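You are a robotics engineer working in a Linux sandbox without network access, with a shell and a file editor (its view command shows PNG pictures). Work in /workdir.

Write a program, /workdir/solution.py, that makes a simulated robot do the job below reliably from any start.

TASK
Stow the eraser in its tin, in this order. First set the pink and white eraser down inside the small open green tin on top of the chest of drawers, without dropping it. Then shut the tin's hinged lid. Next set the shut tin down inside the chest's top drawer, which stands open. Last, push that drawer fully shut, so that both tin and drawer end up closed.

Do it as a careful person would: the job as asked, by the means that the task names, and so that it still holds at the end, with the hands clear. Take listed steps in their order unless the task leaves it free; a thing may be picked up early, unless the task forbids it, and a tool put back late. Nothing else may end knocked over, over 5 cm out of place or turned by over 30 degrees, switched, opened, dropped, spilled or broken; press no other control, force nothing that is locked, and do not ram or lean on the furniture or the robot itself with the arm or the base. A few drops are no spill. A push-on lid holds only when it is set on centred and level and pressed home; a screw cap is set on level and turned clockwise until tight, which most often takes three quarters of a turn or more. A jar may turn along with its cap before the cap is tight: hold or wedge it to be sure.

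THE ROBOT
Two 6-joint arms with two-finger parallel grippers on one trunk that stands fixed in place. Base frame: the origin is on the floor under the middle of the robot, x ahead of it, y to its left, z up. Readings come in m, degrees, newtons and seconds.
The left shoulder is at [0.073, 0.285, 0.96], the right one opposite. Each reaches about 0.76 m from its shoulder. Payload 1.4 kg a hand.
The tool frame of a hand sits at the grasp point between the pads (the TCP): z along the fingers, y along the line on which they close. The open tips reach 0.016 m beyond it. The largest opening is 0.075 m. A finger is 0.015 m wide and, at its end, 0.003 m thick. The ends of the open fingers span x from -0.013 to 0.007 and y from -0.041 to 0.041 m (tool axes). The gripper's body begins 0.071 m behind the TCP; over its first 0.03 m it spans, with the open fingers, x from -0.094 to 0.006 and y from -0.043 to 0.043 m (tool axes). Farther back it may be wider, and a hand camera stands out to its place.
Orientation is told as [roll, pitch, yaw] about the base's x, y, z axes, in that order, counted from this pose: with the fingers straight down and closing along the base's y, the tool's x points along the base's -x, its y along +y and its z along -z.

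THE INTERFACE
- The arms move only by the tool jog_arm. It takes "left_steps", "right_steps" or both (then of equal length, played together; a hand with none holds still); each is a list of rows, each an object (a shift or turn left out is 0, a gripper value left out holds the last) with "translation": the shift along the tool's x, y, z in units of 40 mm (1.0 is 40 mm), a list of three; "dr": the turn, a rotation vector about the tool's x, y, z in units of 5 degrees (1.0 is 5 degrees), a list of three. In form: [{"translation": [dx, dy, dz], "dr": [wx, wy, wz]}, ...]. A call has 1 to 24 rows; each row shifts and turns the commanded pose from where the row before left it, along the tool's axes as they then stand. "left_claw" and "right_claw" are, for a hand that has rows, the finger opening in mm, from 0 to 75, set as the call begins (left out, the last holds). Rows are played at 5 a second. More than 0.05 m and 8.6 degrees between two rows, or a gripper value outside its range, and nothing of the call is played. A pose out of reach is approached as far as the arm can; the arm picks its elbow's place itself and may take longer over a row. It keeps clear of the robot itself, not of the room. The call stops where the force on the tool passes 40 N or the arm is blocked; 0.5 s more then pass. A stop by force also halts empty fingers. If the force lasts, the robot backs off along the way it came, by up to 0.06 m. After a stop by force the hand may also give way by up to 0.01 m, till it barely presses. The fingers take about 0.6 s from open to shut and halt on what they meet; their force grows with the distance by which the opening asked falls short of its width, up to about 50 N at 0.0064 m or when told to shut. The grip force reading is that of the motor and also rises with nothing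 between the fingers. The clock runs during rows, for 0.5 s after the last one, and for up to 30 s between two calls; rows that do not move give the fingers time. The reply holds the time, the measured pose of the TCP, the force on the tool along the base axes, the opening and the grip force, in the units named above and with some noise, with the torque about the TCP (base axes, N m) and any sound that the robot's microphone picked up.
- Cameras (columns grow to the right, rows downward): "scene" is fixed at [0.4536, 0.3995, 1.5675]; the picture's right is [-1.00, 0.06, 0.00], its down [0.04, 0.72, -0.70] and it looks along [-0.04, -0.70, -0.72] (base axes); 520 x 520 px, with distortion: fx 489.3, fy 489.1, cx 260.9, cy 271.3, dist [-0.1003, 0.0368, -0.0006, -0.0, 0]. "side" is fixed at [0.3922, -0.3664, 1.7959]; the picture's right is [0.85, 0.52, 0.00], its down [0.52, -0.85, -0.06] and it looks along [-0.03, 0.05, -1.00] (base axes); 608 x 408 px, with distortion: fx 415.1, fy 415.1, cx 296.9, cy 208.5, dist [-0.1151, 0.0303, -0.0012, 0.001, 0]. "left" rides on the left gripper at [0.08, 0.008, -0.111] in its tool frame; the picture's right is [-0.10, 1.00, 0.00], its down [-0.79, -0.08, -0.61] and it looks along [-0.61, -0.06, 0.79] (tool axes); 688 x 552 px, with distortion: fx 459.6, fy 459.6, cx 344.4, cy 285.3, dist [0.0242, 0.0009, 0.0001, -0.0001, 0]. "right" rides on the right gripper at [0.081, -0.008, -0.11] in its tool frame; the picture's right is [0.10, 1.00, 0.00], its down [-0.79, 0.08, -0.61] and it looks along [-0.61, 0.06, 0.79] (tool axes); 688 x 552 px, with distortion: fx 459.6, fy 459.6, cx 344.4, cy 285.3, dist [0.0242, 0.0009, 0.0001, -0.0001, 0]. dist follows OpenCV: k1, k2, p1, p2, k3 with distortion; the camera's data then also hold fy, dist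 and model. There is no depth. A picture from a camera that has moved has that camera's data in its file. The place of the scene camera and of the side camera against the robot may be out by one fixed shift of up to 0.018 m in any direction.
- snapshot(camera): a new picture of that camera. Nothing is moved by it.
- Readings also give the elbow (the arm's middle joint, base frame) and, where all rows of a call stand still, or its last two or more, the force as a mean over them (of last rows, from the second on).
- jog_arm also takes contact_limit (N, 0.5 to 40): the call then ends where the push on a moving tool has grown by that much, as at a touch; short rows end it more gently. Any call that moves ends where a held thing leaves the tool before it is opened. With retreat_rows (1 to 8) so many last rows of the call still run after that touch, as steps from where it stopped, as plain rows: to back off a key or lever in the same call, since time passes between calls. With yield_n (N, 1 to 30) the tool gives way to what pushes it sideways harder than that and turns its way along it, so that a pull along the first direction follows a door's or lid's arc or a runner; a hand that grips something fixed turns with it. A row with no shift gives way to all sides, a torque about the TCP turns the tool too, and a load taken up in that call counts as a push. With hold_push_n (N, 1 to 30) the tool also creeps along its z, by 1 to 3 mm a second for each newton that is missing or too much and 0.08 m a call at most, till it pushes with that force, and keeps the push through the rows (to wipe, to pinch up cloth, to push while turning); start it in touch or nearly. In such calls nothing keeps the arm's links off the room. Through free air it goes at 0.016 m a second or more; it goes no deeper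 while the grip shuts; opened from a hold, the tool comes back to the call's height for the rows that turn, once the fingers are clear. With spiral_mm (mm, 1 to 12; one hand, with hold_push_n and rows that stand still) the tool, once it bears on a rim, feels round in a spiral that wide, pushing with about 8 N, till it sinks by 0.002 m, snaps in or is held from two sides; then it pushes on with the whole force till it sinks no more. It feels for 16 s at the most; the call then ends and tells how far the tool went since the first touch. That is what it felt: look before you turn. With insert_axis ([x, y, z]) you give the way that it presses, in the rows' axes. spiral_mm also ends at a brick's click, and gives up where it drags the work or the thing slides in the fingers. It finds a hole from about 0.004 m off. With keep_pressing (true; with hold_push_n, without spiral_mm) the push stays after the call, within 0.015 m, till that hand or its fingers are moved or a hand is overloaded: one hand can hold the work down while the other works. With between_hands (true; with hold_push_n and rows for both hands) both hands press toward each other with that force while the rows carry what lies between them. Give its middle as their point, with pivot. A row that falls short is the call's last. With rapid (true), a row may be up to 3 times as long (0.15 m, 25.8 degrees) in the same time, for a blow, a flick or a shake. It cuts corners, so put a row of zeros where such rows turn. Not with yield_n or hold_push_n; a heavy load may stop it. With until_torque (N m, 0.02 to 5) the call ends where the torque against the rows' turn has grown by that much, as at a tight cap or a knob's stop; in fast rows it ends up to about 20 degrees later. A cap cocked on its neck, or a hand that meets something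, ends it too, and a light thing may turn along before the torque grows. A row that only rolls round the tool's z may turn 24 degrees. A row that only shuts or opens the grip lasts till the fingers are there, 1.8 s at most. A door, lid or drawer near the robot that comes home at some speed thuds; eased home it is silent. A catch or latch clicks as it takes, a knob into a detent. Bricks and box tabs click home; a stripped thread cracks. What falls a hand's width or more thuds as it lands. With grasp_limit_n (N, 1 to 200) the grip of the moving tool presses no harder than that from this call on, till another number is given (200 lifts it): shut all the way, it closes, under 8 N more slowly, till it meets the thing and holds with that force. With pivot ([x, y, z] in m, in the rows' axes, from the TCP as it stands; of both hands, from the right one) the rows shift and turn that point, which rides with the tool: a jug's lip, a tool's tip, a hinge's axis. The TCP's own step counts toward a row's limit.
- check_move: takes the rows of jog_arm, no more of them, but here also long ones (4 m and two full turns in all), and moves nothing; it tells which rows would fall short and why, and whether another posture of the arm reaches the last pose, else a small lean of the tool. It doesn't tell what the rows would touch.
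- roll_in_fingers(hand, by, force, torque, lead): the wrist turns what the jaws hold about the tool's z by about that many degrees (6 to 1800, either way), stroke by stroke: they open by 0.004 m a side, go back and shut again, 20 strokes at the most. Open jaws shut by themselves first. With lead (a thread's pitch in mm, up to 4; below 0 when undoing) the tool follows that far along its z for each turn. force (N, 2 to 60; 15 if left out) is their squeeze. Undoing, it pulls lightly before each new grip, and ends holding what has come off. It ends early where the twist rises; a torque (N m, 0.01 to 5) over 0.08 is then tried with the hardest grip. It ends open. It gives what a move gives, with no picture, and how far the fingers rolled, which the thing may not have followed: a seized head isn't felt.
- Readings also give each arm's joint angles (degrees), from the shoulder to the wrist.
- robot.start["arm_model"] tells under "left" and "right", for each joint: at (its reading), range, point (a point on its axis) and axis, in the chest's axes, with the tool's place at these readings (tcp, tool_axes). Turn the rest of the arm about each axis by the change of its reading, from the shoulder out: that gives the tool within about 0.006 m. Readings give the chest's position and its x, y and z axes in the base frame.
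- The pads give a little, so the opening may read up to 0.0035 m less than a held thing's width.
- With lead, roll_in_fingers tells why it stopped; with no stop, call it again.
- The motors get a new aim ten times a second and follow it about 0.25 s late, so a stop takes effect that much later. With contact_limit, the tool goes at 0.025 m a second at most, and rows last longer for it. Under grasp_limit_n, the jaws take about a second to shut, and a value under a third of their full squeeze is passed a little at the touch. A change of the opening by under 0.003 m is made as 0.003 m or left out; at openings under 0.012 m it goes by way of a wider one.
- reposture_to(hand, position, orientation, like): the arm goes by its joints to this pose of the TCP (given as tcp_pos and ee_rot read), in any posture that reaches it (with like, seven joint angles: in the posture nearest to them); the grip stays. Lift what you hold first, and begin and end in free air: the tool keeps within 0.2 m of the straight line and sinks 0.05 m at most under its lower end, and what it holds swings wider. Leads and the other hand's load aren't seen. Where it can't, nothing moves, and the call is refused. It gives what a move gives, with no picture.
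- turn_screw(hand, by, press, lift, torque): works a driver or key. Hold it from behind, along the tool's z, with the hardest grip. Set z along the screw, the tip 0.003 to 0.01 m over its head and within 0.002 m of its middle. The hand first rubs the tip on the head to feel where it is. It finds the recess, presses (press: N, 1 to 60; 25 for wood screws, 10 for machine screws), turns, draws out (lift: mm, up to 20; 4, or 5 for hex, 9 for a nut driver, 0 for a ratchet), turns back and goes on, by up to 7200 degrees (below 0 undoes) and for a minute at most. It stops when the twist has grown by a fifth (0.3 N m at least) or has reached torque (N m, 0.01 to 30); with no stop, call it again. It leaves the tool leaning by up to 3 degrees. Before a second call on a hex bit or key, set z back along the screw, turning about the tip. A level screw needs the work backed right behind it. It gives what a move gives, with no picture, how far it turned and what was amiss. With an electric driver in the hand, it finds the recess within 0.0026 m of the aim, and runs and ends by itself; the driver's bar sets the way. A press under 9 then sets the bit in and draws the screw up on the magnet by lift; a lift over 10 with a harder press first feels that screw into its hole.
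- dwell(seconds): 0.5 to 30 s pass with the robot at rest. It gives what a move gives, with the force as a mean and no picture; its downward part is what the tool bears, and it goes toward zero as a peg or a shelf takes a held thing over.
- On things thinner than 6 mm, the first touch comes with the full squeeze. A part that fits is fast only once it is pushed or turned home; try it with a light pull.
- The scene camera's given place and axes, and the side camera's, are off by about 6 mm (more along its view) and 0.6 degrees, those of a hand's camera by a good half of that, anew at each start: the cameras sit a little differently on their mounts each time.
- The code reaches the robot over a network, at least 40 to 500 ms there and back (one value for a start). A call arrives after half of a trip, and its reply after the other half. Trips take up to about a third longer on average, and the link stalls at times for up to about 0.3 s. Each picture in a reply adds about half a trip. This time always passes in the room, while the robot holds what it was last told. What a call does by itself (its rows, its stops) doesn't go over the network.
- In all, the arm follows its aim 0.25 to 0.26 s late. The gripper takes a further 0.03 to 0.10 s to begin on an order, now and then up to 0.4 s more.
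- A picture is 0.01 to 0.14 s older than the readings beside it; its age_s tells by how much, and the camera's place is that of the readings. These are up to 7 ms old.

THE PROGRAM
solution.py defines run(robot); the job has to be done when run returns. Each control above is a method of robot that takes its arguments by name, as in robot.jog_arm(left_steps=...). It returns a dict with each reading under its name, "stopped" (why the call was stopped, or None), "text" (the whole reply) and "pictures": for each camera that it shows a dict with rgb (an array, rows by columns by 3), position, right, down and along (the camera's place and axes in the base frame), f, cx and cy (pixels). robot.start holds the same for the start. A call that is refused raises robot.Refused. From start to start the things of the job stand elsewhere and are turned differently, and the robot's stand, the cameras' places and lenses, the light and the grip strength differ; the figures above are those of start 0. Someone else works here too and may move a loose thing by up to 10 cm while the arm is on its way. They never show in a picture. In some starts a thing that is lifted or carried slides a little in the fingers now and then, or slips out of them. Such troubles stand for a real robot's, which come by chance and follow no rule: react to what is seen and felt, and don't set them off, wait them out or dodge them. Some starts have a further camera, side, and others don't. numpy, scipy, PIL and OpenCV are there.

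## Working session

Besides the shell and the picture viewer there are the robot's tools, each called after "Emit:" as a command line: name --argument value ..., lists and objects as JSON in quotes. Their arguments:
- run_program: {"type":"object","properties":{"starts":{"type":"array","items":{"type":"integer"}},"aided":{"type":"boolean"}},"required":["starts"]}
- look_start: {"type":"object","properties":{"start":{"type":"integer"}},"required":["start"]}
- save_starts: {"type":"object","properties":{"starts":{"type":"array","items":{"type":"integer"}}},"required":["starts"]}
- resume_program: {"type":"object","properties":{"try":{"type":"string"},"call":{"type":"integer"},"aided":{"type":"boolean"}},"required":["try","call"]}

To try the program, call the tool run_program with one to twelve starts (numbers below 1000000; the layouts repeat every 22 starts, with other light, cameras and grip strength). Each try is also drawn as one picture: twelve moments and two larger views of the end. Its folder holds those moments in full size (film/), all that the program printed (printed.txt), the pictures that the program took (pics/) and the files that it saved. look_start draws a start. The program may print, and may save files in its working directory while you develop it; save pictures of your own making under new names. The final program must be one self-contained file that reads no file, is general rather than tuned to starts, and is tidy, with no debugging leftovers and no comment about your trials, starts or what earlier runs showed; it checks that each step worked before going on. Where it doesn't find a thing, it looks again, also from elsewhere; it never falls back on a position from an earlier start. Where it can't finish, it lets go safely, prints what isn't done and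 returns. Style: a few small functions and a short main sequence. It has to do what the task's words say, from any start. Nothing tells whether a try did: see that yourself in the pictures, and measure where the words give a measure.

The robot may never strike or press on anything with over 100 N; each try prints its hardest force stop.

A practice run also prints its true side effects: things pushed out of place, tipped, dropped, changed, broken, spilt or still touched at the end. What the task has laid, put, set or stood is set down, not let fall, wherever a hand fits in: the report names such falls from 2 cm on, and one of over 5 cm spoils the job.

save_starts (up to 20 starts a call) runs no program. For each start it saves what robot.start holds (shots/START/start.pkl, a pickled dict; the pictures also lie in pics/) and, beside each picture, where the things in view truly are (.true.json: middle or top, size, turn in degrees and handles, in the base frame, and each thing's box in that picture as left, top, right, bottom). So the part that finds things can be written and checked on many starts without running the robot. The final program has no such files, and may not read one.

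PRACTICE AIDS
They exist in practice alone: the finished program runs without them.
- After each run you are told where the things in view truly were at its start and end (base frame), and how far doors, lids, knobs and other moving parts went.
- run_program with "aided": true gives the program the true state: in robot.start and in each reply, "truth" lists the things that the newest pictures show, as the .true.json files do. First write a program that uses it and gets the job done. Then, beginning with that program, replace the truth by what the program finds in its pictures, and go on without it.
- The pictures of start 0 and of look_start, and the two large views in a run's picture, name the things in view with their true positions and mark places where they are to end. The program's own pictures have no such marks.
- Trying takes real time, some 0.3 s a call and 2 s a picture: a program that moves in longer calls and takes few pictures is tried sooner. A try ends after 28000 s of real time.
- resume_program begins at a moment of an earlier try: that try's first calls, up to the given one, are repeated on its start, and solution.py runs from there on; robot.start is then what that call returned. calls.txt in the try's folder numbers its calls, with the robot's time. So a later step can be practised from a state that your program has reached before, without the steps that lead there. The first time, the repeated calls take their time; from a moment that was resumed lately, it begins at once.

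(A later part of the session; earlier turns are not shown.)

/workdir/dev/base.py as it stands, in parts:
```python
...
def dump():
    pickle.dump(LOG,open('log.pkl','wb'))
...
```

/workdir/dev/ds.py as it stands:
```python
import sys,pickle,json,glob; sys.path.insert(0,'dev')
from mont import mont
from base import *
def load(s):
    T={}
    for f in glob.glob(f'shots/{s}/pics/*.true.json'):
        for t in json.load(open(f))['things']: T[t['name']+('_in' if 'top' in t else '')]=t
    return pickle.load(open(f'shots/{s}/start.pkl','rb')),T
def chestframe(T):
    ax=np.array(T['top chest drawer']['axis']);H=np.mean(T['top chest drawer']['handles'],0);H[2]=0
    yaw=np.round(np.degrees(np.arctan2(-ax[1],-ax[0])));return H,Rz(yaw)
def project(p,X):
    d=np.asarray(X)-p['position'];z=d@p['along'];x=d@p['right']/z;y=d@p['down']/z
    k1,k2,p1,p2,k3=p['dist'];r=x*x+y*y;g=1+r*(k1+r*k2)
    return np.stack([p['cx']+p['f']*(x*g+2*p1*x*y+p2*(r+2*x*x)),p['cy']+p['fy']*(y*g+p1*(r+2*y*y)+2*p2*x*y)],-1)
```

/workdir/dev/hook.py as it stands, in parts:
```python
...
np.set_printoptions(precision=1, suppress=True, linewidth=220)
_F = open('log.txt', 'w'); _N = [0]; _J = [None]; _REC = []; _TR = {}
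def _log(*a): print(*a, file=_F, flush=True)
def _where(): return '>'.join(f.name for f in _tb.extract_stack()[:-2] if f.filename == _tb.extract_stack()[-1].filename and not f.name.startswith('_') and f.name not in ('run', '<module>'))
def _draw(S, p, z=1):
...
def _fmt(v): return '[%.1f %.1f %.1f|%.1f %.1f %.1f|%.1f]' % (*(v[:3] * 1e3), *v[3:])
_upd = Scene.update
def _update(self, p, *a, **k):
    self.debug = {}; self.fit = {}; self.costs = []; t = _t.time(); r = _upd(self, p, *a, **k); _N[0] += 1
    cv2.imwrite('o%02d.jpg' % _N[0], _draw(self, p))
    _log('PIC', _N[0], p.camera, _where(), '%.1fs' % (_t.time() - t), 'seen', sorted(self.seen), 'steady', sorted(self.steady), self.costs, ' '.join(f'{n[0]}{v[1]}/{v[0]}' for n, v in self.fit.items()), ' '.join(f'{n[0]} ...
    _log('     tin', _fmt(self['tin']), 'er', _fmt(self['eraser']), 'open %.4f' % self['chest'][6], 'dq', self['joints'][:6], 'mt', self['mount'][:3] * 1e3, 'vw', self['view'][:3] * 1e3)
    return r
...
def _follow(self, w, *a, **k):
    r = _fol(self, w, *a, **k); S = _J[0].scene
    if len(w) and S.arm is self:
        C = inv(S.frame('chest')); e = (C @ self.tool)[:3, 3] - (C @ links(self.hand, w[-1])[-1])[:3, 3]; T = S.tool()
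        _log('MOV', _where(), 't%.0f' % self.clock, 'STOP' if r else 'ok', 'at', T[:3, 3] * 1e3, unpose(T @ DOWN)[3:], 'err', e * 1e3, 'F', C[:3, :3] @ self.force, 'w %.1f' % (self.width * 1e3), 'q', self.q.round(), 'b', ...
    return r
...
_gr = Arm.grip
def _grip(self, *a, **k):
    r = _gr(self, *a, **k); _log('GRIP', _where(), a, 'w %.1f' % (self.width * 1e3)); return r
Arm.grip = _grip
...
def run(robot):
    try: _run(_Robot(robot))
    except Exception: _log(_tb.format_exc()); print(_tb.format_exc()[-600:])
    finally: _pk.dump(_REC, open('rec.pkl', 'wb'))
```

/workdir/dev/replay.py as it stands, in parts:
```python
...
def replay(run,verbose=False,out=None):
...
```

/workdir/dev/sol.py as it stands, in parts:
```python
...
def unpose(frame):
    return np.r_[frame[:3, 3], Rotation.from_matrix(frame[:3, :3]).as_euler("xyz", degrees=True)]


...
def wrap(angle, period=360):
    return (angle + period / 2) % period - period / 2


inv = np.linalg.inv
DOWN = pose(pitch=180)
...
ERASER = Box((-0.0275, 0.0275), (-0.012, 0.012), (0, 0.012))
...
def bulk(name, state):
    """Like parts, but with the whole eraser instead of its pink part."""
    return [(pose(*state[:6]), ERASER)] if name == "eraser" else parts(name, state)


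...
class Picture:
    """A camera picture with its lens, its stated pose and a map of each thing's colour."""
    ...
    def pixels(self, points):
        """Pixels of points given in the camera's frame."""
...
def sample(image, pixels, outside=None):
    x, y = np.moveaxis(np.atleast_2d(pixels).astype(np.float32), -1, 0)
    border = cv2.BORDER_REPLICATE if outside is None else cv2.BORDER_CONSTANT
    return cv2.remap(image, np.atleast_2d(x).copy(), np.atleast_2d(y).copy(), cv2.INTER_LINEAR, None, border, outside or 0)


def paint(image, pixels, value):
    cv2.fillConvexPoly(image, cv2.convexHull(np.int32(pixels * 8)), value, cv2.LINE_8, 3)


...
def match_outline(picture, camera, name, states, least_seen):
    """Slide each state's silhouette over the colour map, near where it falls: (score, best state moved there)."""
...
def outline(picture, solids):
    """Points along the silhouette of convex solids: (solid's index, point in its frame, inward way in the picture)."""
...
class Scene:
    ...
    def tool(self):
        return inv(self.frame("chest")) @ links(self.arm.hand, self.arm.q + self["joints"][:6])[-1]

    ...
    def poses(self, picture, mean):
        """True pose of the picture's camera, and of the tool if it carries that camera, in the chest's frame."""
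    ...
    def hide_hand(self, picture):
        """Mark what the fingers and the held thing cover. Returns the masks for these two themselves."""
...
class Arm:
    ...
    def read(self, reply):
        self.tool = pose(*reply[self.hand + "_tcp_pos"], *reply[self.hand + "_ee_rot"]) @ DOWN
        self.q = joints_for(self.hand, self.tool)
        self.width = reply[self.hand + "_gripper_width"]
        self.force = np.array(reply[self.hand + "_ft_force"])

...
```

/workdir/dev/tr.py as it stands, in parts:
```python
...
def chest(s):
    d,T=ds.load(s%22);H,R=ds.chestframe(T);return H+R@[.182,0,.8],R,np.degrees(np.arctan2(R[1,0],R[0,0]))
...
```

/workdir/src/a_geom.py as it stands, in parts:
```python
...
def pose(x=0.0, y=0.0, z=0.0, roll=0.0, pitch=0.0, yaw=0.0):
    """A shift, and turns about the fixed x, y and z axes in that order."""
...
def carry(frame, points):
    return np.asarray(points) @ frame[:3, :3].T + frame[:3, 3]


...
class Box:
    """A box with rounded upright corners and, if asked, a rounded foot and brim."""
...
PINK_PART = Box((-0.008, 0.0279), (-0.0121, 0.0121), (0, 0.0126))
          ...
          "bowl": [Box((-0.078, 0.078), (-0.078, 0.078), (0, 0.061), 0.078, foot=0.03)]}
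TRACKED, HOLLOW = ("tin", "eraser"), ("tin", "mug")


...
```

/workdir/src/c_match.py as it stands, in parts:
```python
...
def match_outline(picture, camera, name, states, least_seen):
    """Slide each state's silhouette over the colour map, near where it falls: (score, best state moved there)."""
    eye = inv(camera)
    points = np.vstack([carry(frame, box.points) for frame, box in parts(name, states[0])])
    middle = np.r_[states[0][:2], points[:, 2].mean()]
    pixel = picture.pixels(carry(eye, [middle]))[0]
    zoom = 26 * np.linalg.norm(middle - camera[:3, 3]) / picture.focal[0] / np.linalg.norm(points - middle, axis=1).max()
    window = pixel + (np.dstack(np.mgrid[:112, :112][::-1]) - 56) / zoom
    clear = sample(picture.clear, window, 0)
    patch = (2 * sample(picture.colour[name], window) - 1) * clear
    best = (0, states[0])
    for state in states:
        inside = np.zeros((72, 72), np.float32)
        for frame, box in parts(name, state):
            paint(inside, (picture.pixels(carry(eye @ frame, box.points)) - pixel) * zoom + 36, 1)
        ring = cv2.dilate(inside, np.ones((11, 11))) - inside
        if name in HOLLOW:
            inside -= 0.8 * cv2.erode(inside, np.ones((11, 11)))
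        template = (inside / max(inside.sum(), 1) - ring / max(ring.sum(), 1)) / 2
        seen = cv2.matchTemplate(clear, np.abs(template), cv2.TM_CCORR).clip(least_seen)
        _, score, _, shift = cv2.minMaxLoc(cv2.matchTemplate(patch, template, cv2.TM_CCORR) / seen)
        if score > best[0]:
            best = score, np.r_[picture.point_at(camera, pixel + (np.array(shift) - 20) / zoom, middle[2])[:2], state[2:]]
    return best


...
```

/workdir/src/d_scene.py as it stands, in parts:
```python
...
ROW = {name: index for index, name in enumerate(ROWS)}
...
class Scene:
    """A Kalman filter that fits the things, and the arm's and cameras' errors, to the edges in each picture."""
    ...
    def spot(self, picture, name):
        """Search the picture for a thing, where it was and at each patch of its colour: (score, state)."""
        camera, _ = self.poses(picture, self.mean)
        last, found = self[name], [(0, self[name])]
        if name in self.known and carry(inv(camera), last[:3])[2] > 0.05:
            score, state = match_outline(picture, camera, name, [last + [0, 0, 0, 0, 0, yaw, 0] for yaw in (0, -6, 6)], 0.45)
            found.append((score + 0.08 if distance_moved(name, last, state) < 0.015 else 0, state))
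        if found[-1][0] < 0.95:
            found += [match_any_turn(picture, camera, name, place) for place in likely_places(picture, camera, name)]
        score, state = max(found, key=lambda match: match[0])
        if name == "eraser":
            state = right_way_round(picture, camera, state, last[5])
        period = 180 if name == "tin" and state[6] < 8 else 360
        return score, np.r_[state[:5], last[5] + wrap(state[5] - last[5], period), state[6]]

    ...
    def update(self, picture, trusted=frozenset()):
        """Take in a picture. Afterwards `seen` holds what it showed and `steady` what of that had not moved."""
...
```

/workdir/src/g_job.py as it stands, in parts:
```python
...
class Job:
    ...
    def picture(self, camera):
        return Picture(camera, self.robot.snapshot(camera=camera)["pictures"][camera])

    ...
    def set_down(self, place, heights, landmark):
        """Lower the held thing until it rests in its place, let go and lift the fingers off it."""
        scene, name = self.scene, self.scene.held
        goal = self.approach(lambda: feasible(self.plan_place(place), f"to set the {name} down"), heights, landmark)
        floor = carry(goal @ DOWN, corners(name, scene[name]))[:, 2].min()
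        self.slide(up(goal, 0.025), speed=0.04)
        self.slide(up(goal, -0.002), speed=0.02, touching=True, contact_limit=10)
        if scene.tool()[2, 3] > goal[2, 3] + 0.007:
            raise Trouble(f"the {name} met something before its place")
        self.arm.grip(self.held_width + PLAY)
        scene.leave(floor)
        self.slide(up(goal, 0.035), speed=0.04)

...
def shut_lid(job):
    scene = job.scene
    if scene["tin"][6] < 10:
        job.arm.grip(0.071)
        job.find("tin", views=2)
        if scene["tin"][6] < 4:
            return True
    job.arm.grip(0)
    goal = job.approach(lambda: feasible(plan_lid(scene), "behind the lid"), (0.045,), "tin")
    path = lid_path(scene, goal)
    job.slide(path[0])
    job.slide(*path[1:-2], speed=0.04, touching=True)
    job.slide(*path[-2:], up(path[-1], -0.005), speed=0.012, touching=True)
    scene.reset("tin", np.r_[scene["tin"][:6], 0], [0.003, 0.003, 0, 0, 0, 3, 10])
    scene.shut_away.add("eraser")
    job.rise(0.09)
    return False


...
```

View /workdir/dev/m1.png

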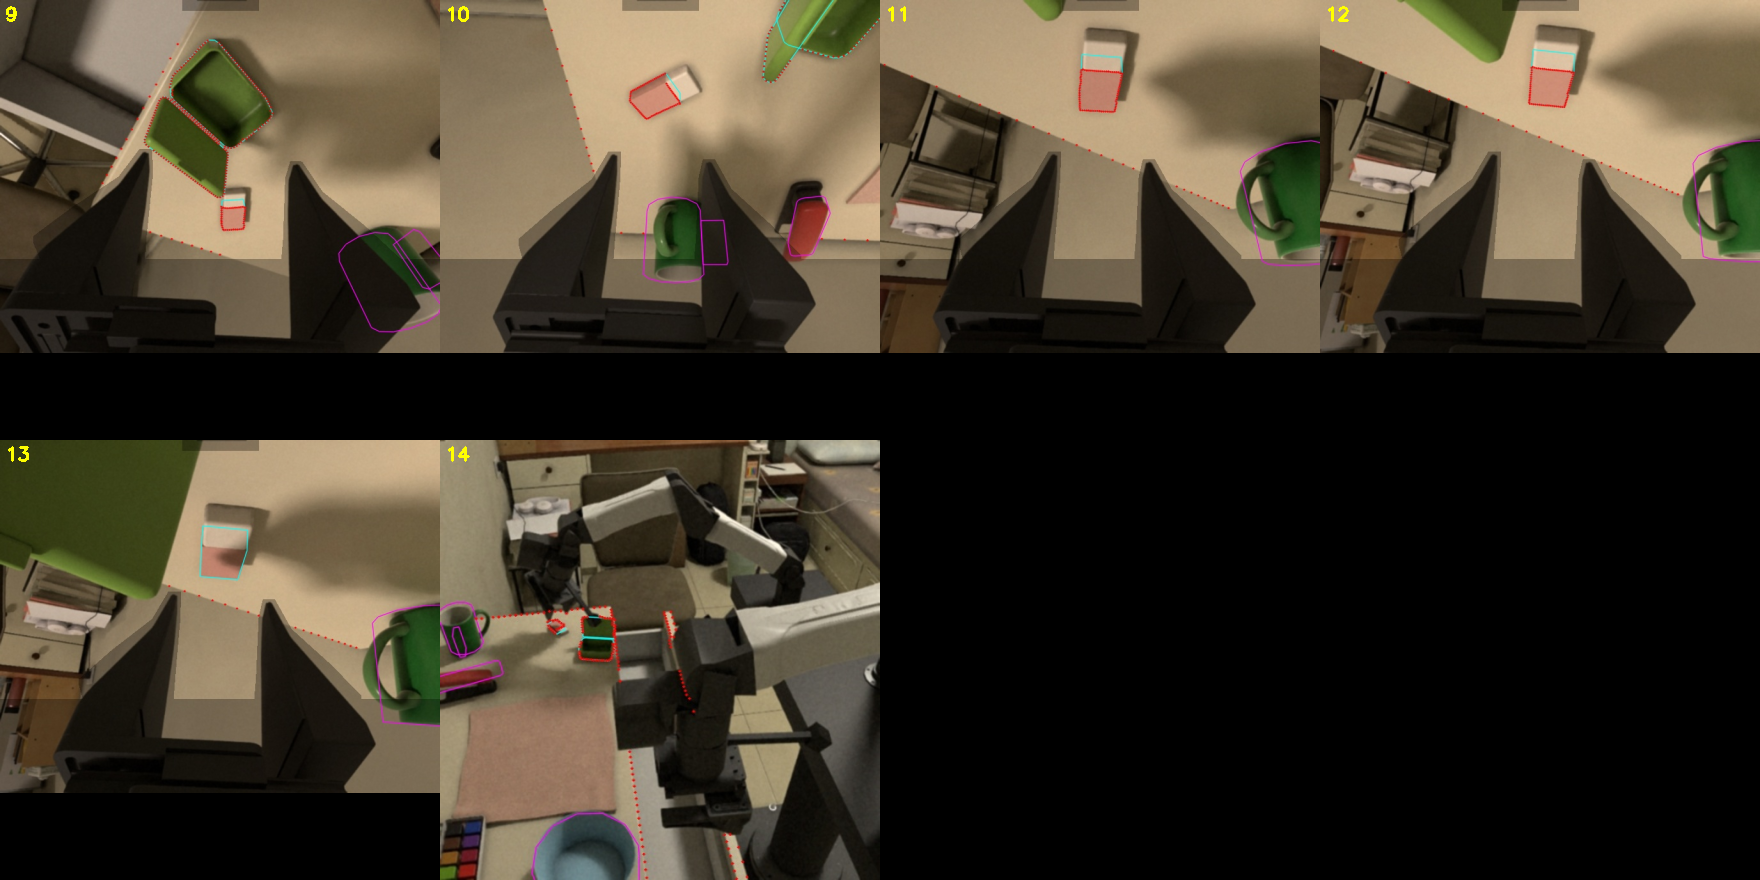

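View /workdir/dev/m0.png

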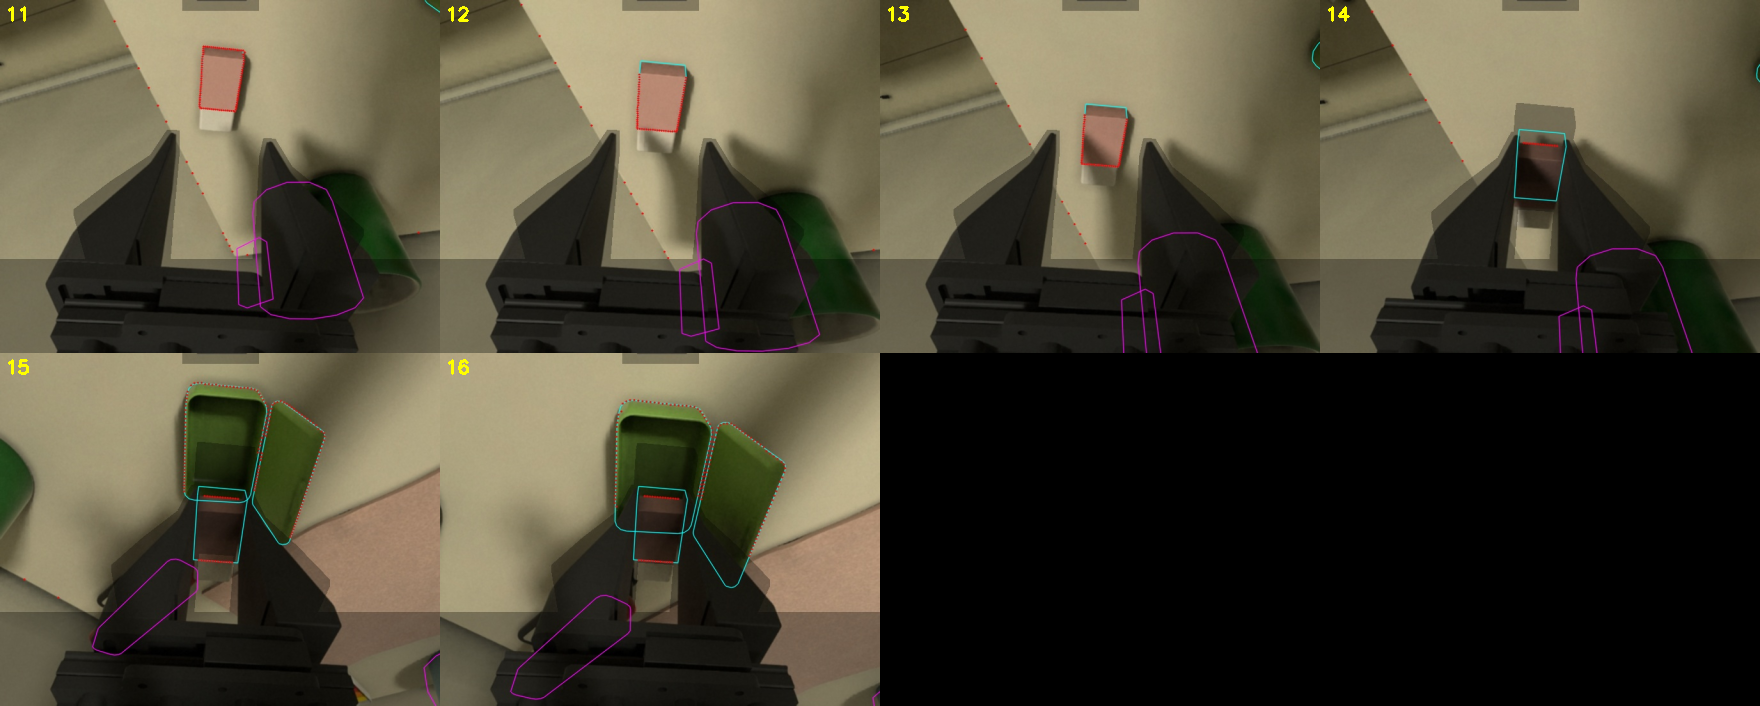

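```bash
cd /workdir && cat dev/replay.py dev/tr.py dev/t_fixed.py; ls runs; grep -E 'MOV|GRIP|TEXT|STOP' runs/009_start4/log.txt | cut -c1-230 | sed 's/see_through>//' | tail -32
```

```text
import sys,pickle,glob,time; sys.path.insert(0,'dev')
from tr import *
from sol import *
src=open('dev/hook.py').read(); exec(src[src.index('def _draw'):src.index('_upd =')])
class Rb:
    def __init__(s,d):s.start=d
def replay(run,verbose=False,out=None):
    s=int(run.split('start')[-1]);org,R,yaw=chest(s);rec=pickle.load(open(run+'/rec.pkl','rb'));st=rec[0][2];S=Scene()
    pics=[Picture(c,st['pictures'][c]) for c in('scene','side') if c in st['pictures']]
    cf=run+'/chest.pkl'
    try:c=pickle.load(open(cf,'rb'))
    except OSError:c=find_chest(pics[0],pics[0].frame)[1];pickle.dump(c,open(cf,'wb'))
    S.reset('chest',c,[.02,.03,0,0,0,2,.02])
    for p in pics:S.update(p)
    A=S.arm=Arm(Rb(st),'left' if yaw>10 else 'right');n=len(pics);looks=0;E=[];t0=time.time()
    for name,k,r in rec[1:]:
        if name=='snapshot':
            if k['camera']!=A.hand and (A.claw==0 or S.held):continue
            p=Picture(k['camera'],r['pictures'][k['camera']]);n+=1;looks+=k['camera']==A.hand
            if S.held=='eraser' and S.tool()[2,3]<.035:continue
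            S.debug={};S.fit={};S.costs=0;S.update(p,{'tin'} if looks<=2 else set())
            tr=r['truth'];tr=tr.get('things',tr) if isinstance(tr,dict) else tr
            T={t['name']:np.r_[(np.array(t['centre'])-org)@R,t.get('yaw',0)-yaw] for t in tr if 'centre' in t and 'top' not in t};o=''
            for a,b in(('tin','mint tin'),('eraser','eraser')):
                if a in S.seen and b in T:
                    F=S.tool()@DOWN@S.frame(a) if S.held==a else S.frame(a);e=(carry(F,bulk(a,S[a])[0][1].centre)-T[b][:3])*1e3
                    o+=f' {a[0]}{"H" if S.held==a else ""}{e} {wrap(unpose(F)[5]-T[b][3],180):.1f}';E.append(np.abs(e).max())
            if verbose:print(n,k['camera'][:2],'seen',''.join(sorted(x[0] for x in S.seen)),'st',''.join(sorted(x[0] for x in S.steady)),S.costs,' '.join(f'{n[0]}{v[1]}/{v[0]}' for n,v in S.fit.items()),' '.join(f'{n[0]}{v:.2f}' for n,v in S.scores.items() if n in TRACKED),o,'lid %.0f'%S['tin'][6])
            if out:cv2.imwrite(f'{run}/o{n:02d}.jpg',_draw(S,p))
        elif name=='jog_arm' and A.hand+'_steps' in k:
            A.read(r);claw=k[A.hand+'_claw'];A.claw=claw
            if 'grasp_limit_n' in k and A.width>.015:S.take('eraser' if A.width<.035 else 'tin')
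            elif S.held and (claw>0 or A.width<.01):S.leave(DRAWER_FLOOR if S.tool()[2,3]<-.05 else 0.002*(claw>0))
            elif claw==0 and not S.held and A.width<.01 and S.tool()[2,3]<.055 and S['tin'][6]>50 and 'grasp_limit_n' not in k and np.linalg.norm(S.tool()[:2,3]-S['tin'][:2])<.03:
                S.reset('tin',np.r_[S['tin'][:6],0],[.003,.003,0,0,0,3,10]);S.shut_away.add('eraser')
    print(run,'n',n,'err med %.1f max %.1f'%(np.median(E),max(E)),'dq',S['joints'][:6],'%.1fs/pic'%((time.time()-t0)/n),flush=True)
if __name__=='__main__':
    for run in sorted(glob.glob('runs/'+sys.argv[1])):replay(run,'v' in sys.argv[2:],'o' in sys.argv[2:])
import sys,pickle,glob,re; sys.path.insert(0,'dev')
import ds, numpy as np
np.set_printoptions(precision=1,suppress=True,linewidth=200)
def chest(s):
    d,T=ds.load(s%22);H,R=ds.chestframe(T);return H+R@[.182,0,.8],R,np.degrees(np.arctan2(R[1,0],R[0,0]))
def truths(run):
    s=int(run.rstrip('/').split('start')[-1]);org,R,yaw=chest(s);out=[]
    for n,k,r in pickle.load(open(run+'/rec.pkl','rb')):
        if n=='snapshot' and 'truth' in r:
            tr=r['truth'];tr=tr.get('things',tr) if isinstance(tr,dict) else tr
            out.append((k['camera'],{t['name']:np.r_[(np.array(t['centre'])-org)@R*1e3,t.get('yaw',0)-yaw] for t in tr if 'centre' in t and 'top' not in t}))
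    return out
if __name__=='__main__':
  for run in sorted(glob.glob('runs/'+sys.argv[1])):
    t=[o['mint tin'] for c,o in truths(run) if 'mint tin' in o]
    L=[l for l in open(run+'/log.txt')]
    e=[l.split(' er ')[0] for l in L if l.startswith('     tin')]
    print(run,t[-1],e[-1].strip(),[re.search(r'c\d+/\d+',l).group() for l in L if l.startswith('PIC') and 'stow_tin>look' in l])
import sys,time; sys.path.insert(0,'dev')
import ds,dbg; from sol import *
np.set_printoptions(precision=3,suppress=True);o=[]
for s in range(int(sys.argv[1]),int(sys.argv[2])):
    d,T=ds.load(s);H,R=ds.chestframe(T);org=H+R@[.182,0,0];yaw=np.degrees(np.arctan2(R[1,0],R[0,0]));out=f'{s:2d} '
    for c in('scene','side'):
        p=Picture(c,d['pictures'][c]);sc,st=find_chest(p,p.frame);S=Scene();S.reset('chest',st,[.02,.03,0,0,0,2,.02]);t=time.time();S.update(p)
        C=inv(S.frame('chest'));f=lambda n:S[n][:2]
        out+=f'{c} open {S["chest"][6]:.3f} '
        for n,k in(('tin','mint tin'),('eraser','eraser')):
            if n in S.known and k in T:
                e=(f(n)-((T[k]['centre']-org)@R)[:2])*1e3;out+=f'{n[0]} {S.scores[n]:.2f} {e[0]:3.0f} {e[1]:3.0f} {wrap(S[n][5]+yaw-T[k]["yaw"]):4.0f} '
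            else: out+=f'{n[0]} {S.scores[n]:.2f} ------------ '
        out+=f'lid {S["tin"][6]:3.0f} w {abs(getattr(S,"lead",0)):.2f} '+' '.join(f'{S.scores[n]:.2f}' for n in('mug','stapler','bowl'))+' | '
        cv2.imwrite(f'/tmp/f_{c}_{s}.png',dbg.draw(S,p,2))
    print(out,flush=True)
003_start14
004_start0
005_start0
006_start0
006_start3
006_start7
006_start9
007_start3
008_start0
008_start1
008_start10
008_start11
008_start12
008_start2
008_start4
008_start5
008_start6
008_start7
008_start8
008_start9
009_start0
009_start1
009_start4
009_start5
MOV shut_lid>slide>move t143 ok at [ 173.1 -131.8   49.9] [-14.9   5.3 139.3] err [ 1.5 -0.4  5.9] F [0.5 1.5 2.3] w 0.0 q [ -10.   41.   80.   39.    2. -104.] b [-0.2 -0.3  0.8 -0.8  0.5  0.4]
MOV shut_lid>rise>slide>move t145 ok at [ 171.8 -133.    88.8] [-15.    5.4 139.3] err [-1.3 -1.2 -1.2] F [-1.6 -0.1 -2.5] w 0.0 q [ -10.   39.   76.   46.    2. -104.] b [-0.2  0.2  0.1 -0.1  0.4  0.4]
GRIP shut_lid (0.071,) w 71.0
MOV shut_lid>find>look_at>travel>move t151 ok at [ 138.9 -137.5  130.1] [ -0.1 -18.1  31. ] err [ 1.5 -0.4  0.1] F [-6.9 -4.4 -3.7] w 71.0 q [-14.  42.  57.  59.   1.   1.] b [-0.2 -0.1  0.5 -0.2  0.3  0.5]
MOV shut_lid>find>look_at>travel>move t155 ok at [ 150.3 -131.7  132. ] [-11.5  -4.1 101.1] err [-0.9 -0.3  2. ] F [-7.  -5.4 -2.4] w 71.0 q [ -9.  46.  51.  67.   2. -64.] b [-0.2  0.4  0.1 -0.1  0.3  0.5]
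GRIP stow_tin>pick_up>approach>plan (np.float64(0.07100000000000001),) w 71.0
MOV stow_tin>pick_up>approach>travel>move t164 ok at [ 164.9 -116.1   91.7] [ -0.  -14.6   4.1] err [-0.5  1.3 -2.6] F [-9.9 -5.8 -1.7] w 71.0 q [-13.  62.  28.  73.   8.  28.] b [-0.3 -0.3  0.8 -0.8  0.5  0.4]
GRIP stow_tin>pick_up>approach>plan (np.float64(0.07100000000000001),) w 71.0
MOV stow_tin>pick_up>approach>travel>move t169 ok at [ 174.9 -114.7   95.5] [  1.2 -17.4   3.6] err [2.4 1.6 1.5] F [10.1  6.2  2.3] w 71.0 q [-14.  60.  32.  68.   8.  28.] b [-0.3 -0.4  1.2 -0.4  0.4  0.5]
GRIP stow_tin>pick_up>approach>plan (np.float64(0.07100000000000001),) w 71.0
MOV stow_tin>pick_up>approach>travel>move t172 ok at [ 170.4 -118.4   59. ] [ -0.2 -14.9   4.1] err [ 0.2 -0.9 -0.2] F [-3.  -1.4 -0.5] w 71.0 q [-14.  61.  38.  64.   8.  27.] b [-0.3 -0.7  1.7 -0.9  0.3  0.6]
GRIP stow_tin>pick_up>approach>plan (np.float64(0.07100000000000001),) w 71.0
MOV stow_tin>pick_up>slide>move t175 ok at [ 167.3 -120.6   26.5] [ -0.4 -14.3   3.9] err [-2.7 -2.8 -5.9] F [ 8.9  4.9 -0.1] w 71.0 q [-14.  60.  47.  56.   8.  28.] b [-0.2 -0.6  1.  -0.4  0.3  0.6]
MOV stow_tin>pick_up>slide>move t176 ok at [ 166.9 -118.5   20.7] [ -0.2 -14.5   3.9] err [-3.1 -0.7 -3.7] F [4.7 3.9 0.2] w 71.0 q [-14.  60.  49.  55.   8.  28.] b [-0.2 -0.4  0.3  0.   0.3  0.4]
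GRIP stow_tin>pick_up (0,) w 49.6
MOV stow_tin>pick_up>slide>move t181 ok at [ 169.1 -118.6   51.8] [ -0.1 -14.9   3.6] err [-0.9 -0.8  2.6] F [-12.   -7.8  -1.1] w 49.6 q [-14.  60.  42.  61.   8.  28.] b [-0.2 -0.2  0.5 -0.5  0.2  0.1]
MOV stow_tin>set_down>approach>travel>move t186 ok at [ -63.9 -114.3   41.3] [ -1.5 -13.3  90.5] err [ 1.1 -4.8 -0.1] F [ 2.1  3.  -0.9] w 49.6 q [  8.  19. 114.  32.  -6. -36.] b [ 0.2  0.3 -0.2 -0.5 -0.1  0.8]
MOV stow_tin>set_down>approach>travel>move t188 ok at [ -66.9 -107.3   12.8] [ -1.2 -16.3  89.9] err [-2.   0.   2.1] F [0.1 0.2 1.6] w 49.6 q [  8.  21. 119.  23.  -8. -35.] b [-0.1  1.  -0.8 -0.2 -0.1  0.4]
MOV stow_tin>set_down>slide>move t192 ok at [ -66.8 -107.3 -106. ] [ -0.7 -15.5  89.9] err [-1.7 -0.1 -1.8] F [-2.4 -2.4  1.5] w 49.6 q [  8.  41. 122.   1.  -8. -35.] b [-0.3  0.6 -0.4 -0.7 -0.2  0.1]
MOV stow_tin>set_down>slide>move t195 ok at [ -65.4 -105.7 -129.6] [ -1.1 -16.4  90.3] err [-0.4  1.5  1.7] F [-1.2 -1.2  3.8] w 49.6 q [  8.  46. 121.  -5.  -8. -35.] b [-0.3  0.6 -0.4 -0.7 -0.2  0.1]
GRIP stow_tin>set_down (0.0571,) w 56.8
MOV stow_tin>set_down>slide>move t199 ok at [ -65.2 -106.2  -96.1] [ -1.  -16.3  90.3] err [-0.1  1.  -1.7] F [ 0.8  1.6 -2.6] w 56.8 q [  8.  39. 122.   1.  -8. -35.] b [-0.3  0.2 -0.4 -0.2  0.1  0.3]
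MOV stow_tin>rise>slide>move t202 ok at [ -64.  -105.4   21.2] [ -1.2 -16.5  90.5] err [1.1 0.9 1.3] F [-0.3 -0.1 -1.7] w 56.8 q [  8.  21. 117.  25.  -8. -35.] b [-0.3  0.4 -0.3 -0.1  0.1  0.4]
GRIP shut_drawer (0,) w 0.0
MOV shut_drawer>travel>move t213 ok at [-198.4   -0.4  -57.3] [-49.6  -0.9  90.2] err [-1.3 -0.4  0.9] F [ 1.4 -4.4  2.2] w 0.0 q [52. 59. 87. 37. 50. 11.] b [-0.4  1.1 -1.   0.6  0.3  0.5]
   TEXT heard: click
MOV shut_drawer>slide>move t220 ok at [ -4.9  -1.5 -60.2] [-49.3   0.3  90. ] err [ 0.7 -1.4 -2.3] F [-1.2 -3.6  2.3] w 0.0 q [ 26.  58.  91.   7.  47. -27.] b [-0.4  1.1 -1.   0.6  0.3  0.5]
MOV shut_drawer>slide>move t221 ok at [ -3.2  -0.9 -59.8] [-49.7   0.4  90.2] err [-2.6 -0.8 -1.9] F [-4.4 -4.7  2.4] w 0.0 q [ 26.  58.  91.   7.  47. -27.] b [-0.4  1.1 -1.   0.6  0.3  0.5]
MOV shut_drawer>slide>move t223 ok at [ -2.5  -1.4 -59.9] [-49.6   0.9  90.5] err [-6.9 -1.3 -2.2] F [-6.  -6.1  4.3] w 0.0 q [ 26.  58.  90.   7.  47. -28.] b [-0.4  1.1 -1.   0.6  0.3  0.5]
MOV shut_drawer>slide>move t224 ok at [ -2.   -1.4 -60.1] [-49.4   1.7  90.9] err [-11.5  -1.4  -2.5] F [-6.4 -2.3  4.5] w 0.0 q [ 26.  59.  90.   7.  47. -28.] b [-0.4  1.1 -1.   0.6  0.3  0.5]
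MOV shut_drawer>slide>move t226 ok at [-39.3  -2.9 -63.6] [-49.3   2.   90.9] err [ 2.8 -1.5 -3.5] F [ 1.3  3.8 -2.4] w 0.0 q [ 31.  58.  92.  11.  48. -22.] b [-0.   0.6 -1.1  1.3  0.5  1.1]
MOV shut_drawer>rise>slide>move t229 ok at [-40.4  -3.3  51.1] [-49.3   1.7  90.9] err [-1.2 -0.4  1.1] F [ 0.2  0.1 -1.8] w 0.0 q [ 31.  42.  91.  27.  48. -22.] b [-0.1  1.  -1.5  1.4  0.5  0.9]
```

```bash
cd /workdir && df -h . | tail -1 && python - <<'E'
import re
p='src/a_geom.py';s=open(p).read()
s=s.replace('''TRACKED, HOLLOW = ("tin", "eraser"), ("tin", "mug")
''','''# Faces that do not show the thing's colour, each with the way it looks.
BLANKS = {"eraser": (PINK_PART.points[PINK_PART.points[:, 0] < 0], (-1, 0, 0)),
          "mug": (Box((-0.035, 0.035), (-0.035, 0.035), (0.095, 0.095), 0.035).points, (0, 0, 1))}
TRACKED = ("tin", "eraser")
''')
open(p,'w').write(s)
p='src/c_match.py';s=open(p).read()
s=s.replace('''        ring = cv2.dilate(inside, np.ones((11, 11))) - inside
        if name in HOLLOW:
''','''        if name in BLANKS:
            face, way = BLANKS[name]
            frame = eye @ pose(*state[:6])
            if frame[:3, :3] @ way @ carry(frame, face[0]) < 0:
                paint(inside, (picture.pixels(carry(frame, face)) - pixel) * zoom + 36, 0)
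        ring = cv2.dilate(inside, np.ones((11, 11))) - inside
        if name == "tin":
''')
open(p,'w').write(s)
p='src/d_scene.py';s=open(p).read()
s=s.replace('''        if found[-1][0] < 0.95:
''','''        if found[-1][0] < (0.95 if name in TRACKED else 0.6 * (picture.camera in ROW)):
''')
open(p,'w').write(s)
p='src/g_job.py';s=open(p).read()
s=s.replace(", touching=True, contact_limit=10)",", touching=True)")
open(p,'w').write(s)
p='dev/replay.py';s=open(p).read()
s=s.replace("S.debug={};S.fit={};S.costs=0;S.update(p,{'tin'} if looks<=2 else set())","S.debug={};S.fit={};S.costs=0;CASES.append(dict(n=n,cam=k['camera'],data=r['pictures'][k['camera']],truth=r['truth'],trusted={'tin'} if looks<=2 else set(),state=_state(S)));S.update(p,{'tin'} if looks<=2 else set());CASES[-1]['after']=S.mean.copy()")
s=s.replace("E=[];t0","E=[];CASES=[];t0").replace("    print(run,'n'","    pickle.dump(CASES,open(run+'/cases.pkl','wb'))\n    print(run,'n'")
open(p,'w').write(s)
p='dev/hook.py';s=open(p).read()
s=s.replace("_upd = Scene.update\n","""def _state(S):
    import copy; A = S.arm
    return copy.deepcopy(dict(mean=S.mean, cov=S.cov, known=S.known, shut_away=S.shut_away, held=S.held, arm=A and dict(hand=A.hand, q=A.q, width=A.width, mount=A.mount)))
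_upd = Scene.update
""")
s=s.replace("t = _t.time(); r = _upd(self, p, *a, **k); _N[0] += 1","t = _t.time(); st = _state(self); r = _upd(self, p, *a, **k); _N[0] += 1\n    _CASES.append(dict(n=_N[0], cam=p.camera, data=p._data, truth=_TR.get(id(p._data)), trusted=a[0] if a else set(), state=st, after=self.mean.copy()))")
s=s.replace("_TR = {}","_TR = {}; _CASES = []\n_pi = Picture.__init__\ndef _pinit(self, c, d): _pi(self, c, d); self._data = d\nPicture.__init__ = _pinit")
s=s.replace("sorted(self.seen), 'steady', sorted(self.steady)","''.join(sorted(x[0] for x in self.seen)), 'steady', ''.join(sorted(x[0] for x in self.steady))")
s=s.replace("S = _J[0].scene\n            if n == 'snapshot' and","S = _J[0].scene\n            if n == 'snapshot': _TR[id(r['pictures'][k['camera']])] = r.get('truth')\n            if n == 'snapshot' and")
s=s.replace("_pk.dump(_REC, open('rec.pkl', 'wb'))","_pk.dump(_CASES, open('cases.pkl', 'wb'))")
s=s.replace("not in ('run', '<module>')","not in ('run', '<module>', 'see_through', 'move', 'travel', 'approach', 'slide')")
s=s.replace("    r = _gr(self, *a, **k); _log('GRIP', _where(), a, 'w %.1f' % (self.width * 1e3)); return r","    c = self.claw; r = _gr(self, *a, **k)\n    if c != self.claw: _log('GRIP', _where(), '%.1f' % self.claw, 'w %.1f' % (self.width * 1e3))\n    return r")
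open(p,'w').write(s)
E
dev/mk.sh; export OMP_NUM_THREADS=1 OPENBLAS_NUM_THREADS=1; (timeout 560 python dev/replay.py '008_start[0-5]*' > /tmp/r1.txt 2>&1 & timeout 560 python dev/replay.py '008_start[6-9]' >/tmp/r2.txt 2>&1; timeout 300 python dev/replay.py '009_start[045]' >>/tmp/r2.txt 2>&1; wait); cat /tmp/r1.txt /tmp/r2.txt
```

```text
/dev/vda        252G  5.6G   76G   7% /
runs/008_start0 n 23 err med 0.8 max 4.0 dq [-0.9 -0.9  1.2 -0.7 -1.6  3.2] 0.9s/pic
runs/008_start1 n 19 err med 0.8 max 1.9 dq [ 1.1  0.6 -0.6  1.9  1.2 -1.4] 1.2s/pic
runs/008_start10 n 22 err med 1.1 max 2.8 dq [-0.  -0.3  0.2 -1.4  0.2  4. ] 1.1s/pic
runs/008_start11 n 28 err med 1.7 max 4.7 dq [ 0.  -0.1  0.2  2.5  0.9 -0.3] 0.9s/pic
runs/008_start12 n 16 err med 3.0 max 4.1 dq [ 0.4 -0.7  1.4 -2.2 -1.2  1.8] 0.7s/pic
runs/008_start2 n 23 err med 1.1 max 4.8 dq [ 0.4  0.2 -1.1 -2.1  1.8  1.9] 1.2s/pic
runs/008_start4 n 40 err med 0.9 max 472.0 dq [ 0.1  0.3  1.7  2.  -0.5 -0.1] 2.9s/pic
runs/008_start5 n 26 err med 0.9 max 1.8 dq [ 0.4 -0.6  0.5  0.4  0.7 -4.5] 1.1s/pic
runs/008_start6 n 23 err med 1.2 max 3.7 dq [ 0.9 -0.7  0.2 -0.1  0.4  0.1] 0.9s/pic
runs/008_start7 n 22 err med 1.3 max 2.9 dq [-0.7  0.5 -0.7  2.2 -1.6  3.5] 1.0s/pic
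runs/008_start8 n 20 err med 0.4 max 2.9 dq [-0.7 -1.1  1.8  0.8  0.1  3.6] 1.1s/pic
runs/008_start9 n 17 err med 1.5 max 1.9 dq [ 0.3 -0.9  2.5  2.3  0.6 -0.1] 1.3s/pic
runs/009_start0 n 41 err med 0.8 max 30.0 dq [-1.  -0.8  1.  -0.6 -1.5  3.3] 1.4s/pic
runs/009_start4 n 28 err med 0.8 max 6.0 dq [-1.   1.1 -1.5  3.8 -0.9 -1.5] 1.8s/pic
runs/009_start5 n 27 err med 0.8 max 2.0 dq [ 0.5 -0.4  0.4  0.5  0.9 -4.2] 2.3s/pic
```

```bash
cd /workdir && cat > dev/cs.py <<'E'
import sys,pickle,glob,time,types,copy; sys.path.insert(0,'dev')
from tr import *
from sol import *
src=open('dev/hook.py').read(); exec(src[src.index('def _draw'):src.index('_upd =')])
def restore(c):
    S=Scene();st=copy.deepcopy(c['state']);a=st.pop('arm');S.__dict__.update(st);S.arm=a and types.SimpleNamespace(**a);S.debug={};S.fit={};S.costs=0
    return S,Picture(c['cam'],c['data'])
def cases(g):
    for run in sorted(glob.glob('runs/'+g)):
        try:C=pickle.load(open(run+'/cases.pkl','rb'))
        except OSError:continue
        org,R,yaw=chest(int(run.split('start')[-1]))
        for c in C:
            tr=c['truth'] or [];tr=tr.get('things',tr) if isinstance(tr,dict) else tr
            c['T']={{'mint tin':'tin'}.get(t['name'],t['name']):np.r_[(np.array(t['centre'])-org)@R,t.get('tilt',0),0,t.get('yaw',0)-yaw] for t in tr if 'centre' in t and 'top' not in t}
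            c['run']=run[5:];yield c
def errors(S,c):
    o=''
    for a in TRACKED:
        if a in S.seen and a in c['T']:
            F=S.tool()@DOWN@S.frame(a) if S.held==a else S.frame(a);e=(carry(F,bulk(a,S[a])[0][1].centre)-c['T'][a][:3])*1e3
            o+=f' {a[0]}{"H" if S.held==a else ""}{e} {wrap(unpose(F)[5]-c["T"][a][5],360):.1f}'
    return o
E
cat > /tmp/w.py <<'E'
import sys; sys.path.insert(0,'dev')
from cs import *
rows=[]
for c in cases('00[89]*'):
    if c['state']['held']=='eraser' or 'eraser' not in c['T'] or c['state']['shut_away']:continue
    t=c['T']['eraser']
    if abs(t[2]-.006)>.001 or t[3]>3:continue
    S,p=restore(c);S.mean=c['after']
    if c['cam'] not in ROW:S.hide_hand(p)
    cam,_=S.poses(p,S.mean);st=np.r_[t[:2],0,0,0,t[5],0]
    e=S['eraser'];pk=lambda s:carry(pose(*s[:6]),PINK_PART.centre)
    if np.linalg.norm(pk(e)-pk(st))>.004:continue
    flip=lambda s:np.r_[unpose(pose(*s[:6])@pose(2*PINK_PART.centre[0],yaw=180)),0]
    st=e if abs(wrap(e[5]-st[5]))<90 else flip(e)
    spots=np.array([[x,y,.012] for x in(-.023,-.018,-.013) for y in(-.006,0,.006)])
    E=[p.pixels(carry(inv(cam)@pose(*s[:6]),spots)) for s in(st,flip(st))]
    if not all(sample(p.clear,x,0).mean()>.6 for x in E):continue
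    a,b=[np.median(sample(p.rgb,x)[0],axis=0)+4 for x in E];L=np.log(a/b)
    sc=match_outline(p,cam,'eraser',[st],.45)[0]
    # edge strength along the white part's outline
    G=np.sqrt(sum(np.sum(g**2,axis=-1) for g in np.gradient(np.log(p.rgb+4),axis=(0,1)))).astype(np.float32)
    ed=[]
    for s in(st,flip(st)):
        fr=inv(cam)@pose(*s[:6]);_,pts,inw=outline(p,[(fr,ERASER.points)]);k=pts[:,0]<-.012
        px=p.pixels(carry(fr,pts[k]));ed.append(np.mean(np.max([sample(G,px+d*inw[k]) for d in(-1.5,0,1.5)],axis=0)))
    rows.append((c['run'],c['n'],c['cam'],L[2]-L[1],L[0]-L[1],L[1],np.log(ed[0]/ed[1]),sc))
pickle.dump(rows,open('/tmp/w.pkl','wb'))
for cam in('scene','side','right'):
    r=np.array([x[3:] for x in rows if x[2]==cam]);print(cam,len(r));np.set_printoptions(precision=3)
    print(np.percentile(r,[0,5,25,50,75,100],axis=0))
for x in rows:
    if x[3]+.3*x[5]<.03 or x[3]<.02 or x[6]<.1 or x[7]<.7:print(x[:3],np.array(x[3:]))
E
python /tmp/w.py
```

```text
scene 14
[[ 0.04  -0.163 -0.03   0.29   0.342]
 [ 0.042 -0.151  0.058  0.307  0.652]
 [ 0.053 -0.051  0.132  0.422  0.828]
 [ 0.062 -0.028  0.263  0.971  0.847]
 [ 0.078 -0.008  0.514  1.149  0.857]
 [ 0.146  0.014  0.707  1.36   0.865]]
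side 17
[[-0.03  -0.064 -0.341 -0.696  0.   ]
 [-0.02  -0.028 -0.258 -0.062  0.059]
 [ 0.029 -0.016  0.004  0.639  0.621]
 [ 0.059  0.     0.129  1.03   0.779]
 [ 0.067  0.005  0.191  1.389  0.787]
 [ 0.087  0.039  1.358  2.634  0.803]]
right 105
[[-0.057 -0.063 -0.607 -0.272  0.897]
 [ 0.06  -0.031 -0.008  1.04   0.917]
 [ 0.069 -0.022  0.09   1.598  0.934]
 [ 0.077 -0.015  0.14   2.031  0.943]
 [ 0.11  -0.01   0.428  2.798  0.948]
 [ 0.247  0.006  1.146  3.508  0.964]]
('008_start2', 5, 'right') [ 0.075 -0.011  0.093  0.052  0.926]
('008_start4', 16, 'side') [-0.017  0.005  1.358  0.401  0.545]
('008_start4', 17, 'right') [ 0.16  -0.034  0.646 -0.272  0.953]
('008_start4', 31, 'side') [ 0.029  0.01  -0.125  1.389  0.776]
('008_start4', 40, 'side') [ 0.026  0.018 -0.127  1.38   0.782]
('009_start0', 10, 'side') [ 0.062 -0.019  0.121  2.634  0.621]
('009_start0', 14, 'right') [ 0.024  0.006 -0.424  2.355  0.945]
('009_start0', 15, 'right') [-0.057 -0.008 -0.607  1.412  0.942]
('009_start4', 6, 'scene') [ 0.052  0.005 -0.03   0.527  0.342]
('009_start4', 7, 'side') [-0.     0.     0.004  0.185  0.   ]
('009_start4', 10, 'side') [ 0.066 -0.016  0.327  0.097  0.798]
('009_start5', 7, 'side') [ 0.051 -0.064 -0.341 -0.696  0.521]
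('009_start5', 10, 'side') [-0.03   0.039 -0.238  1.03   0.073]
```

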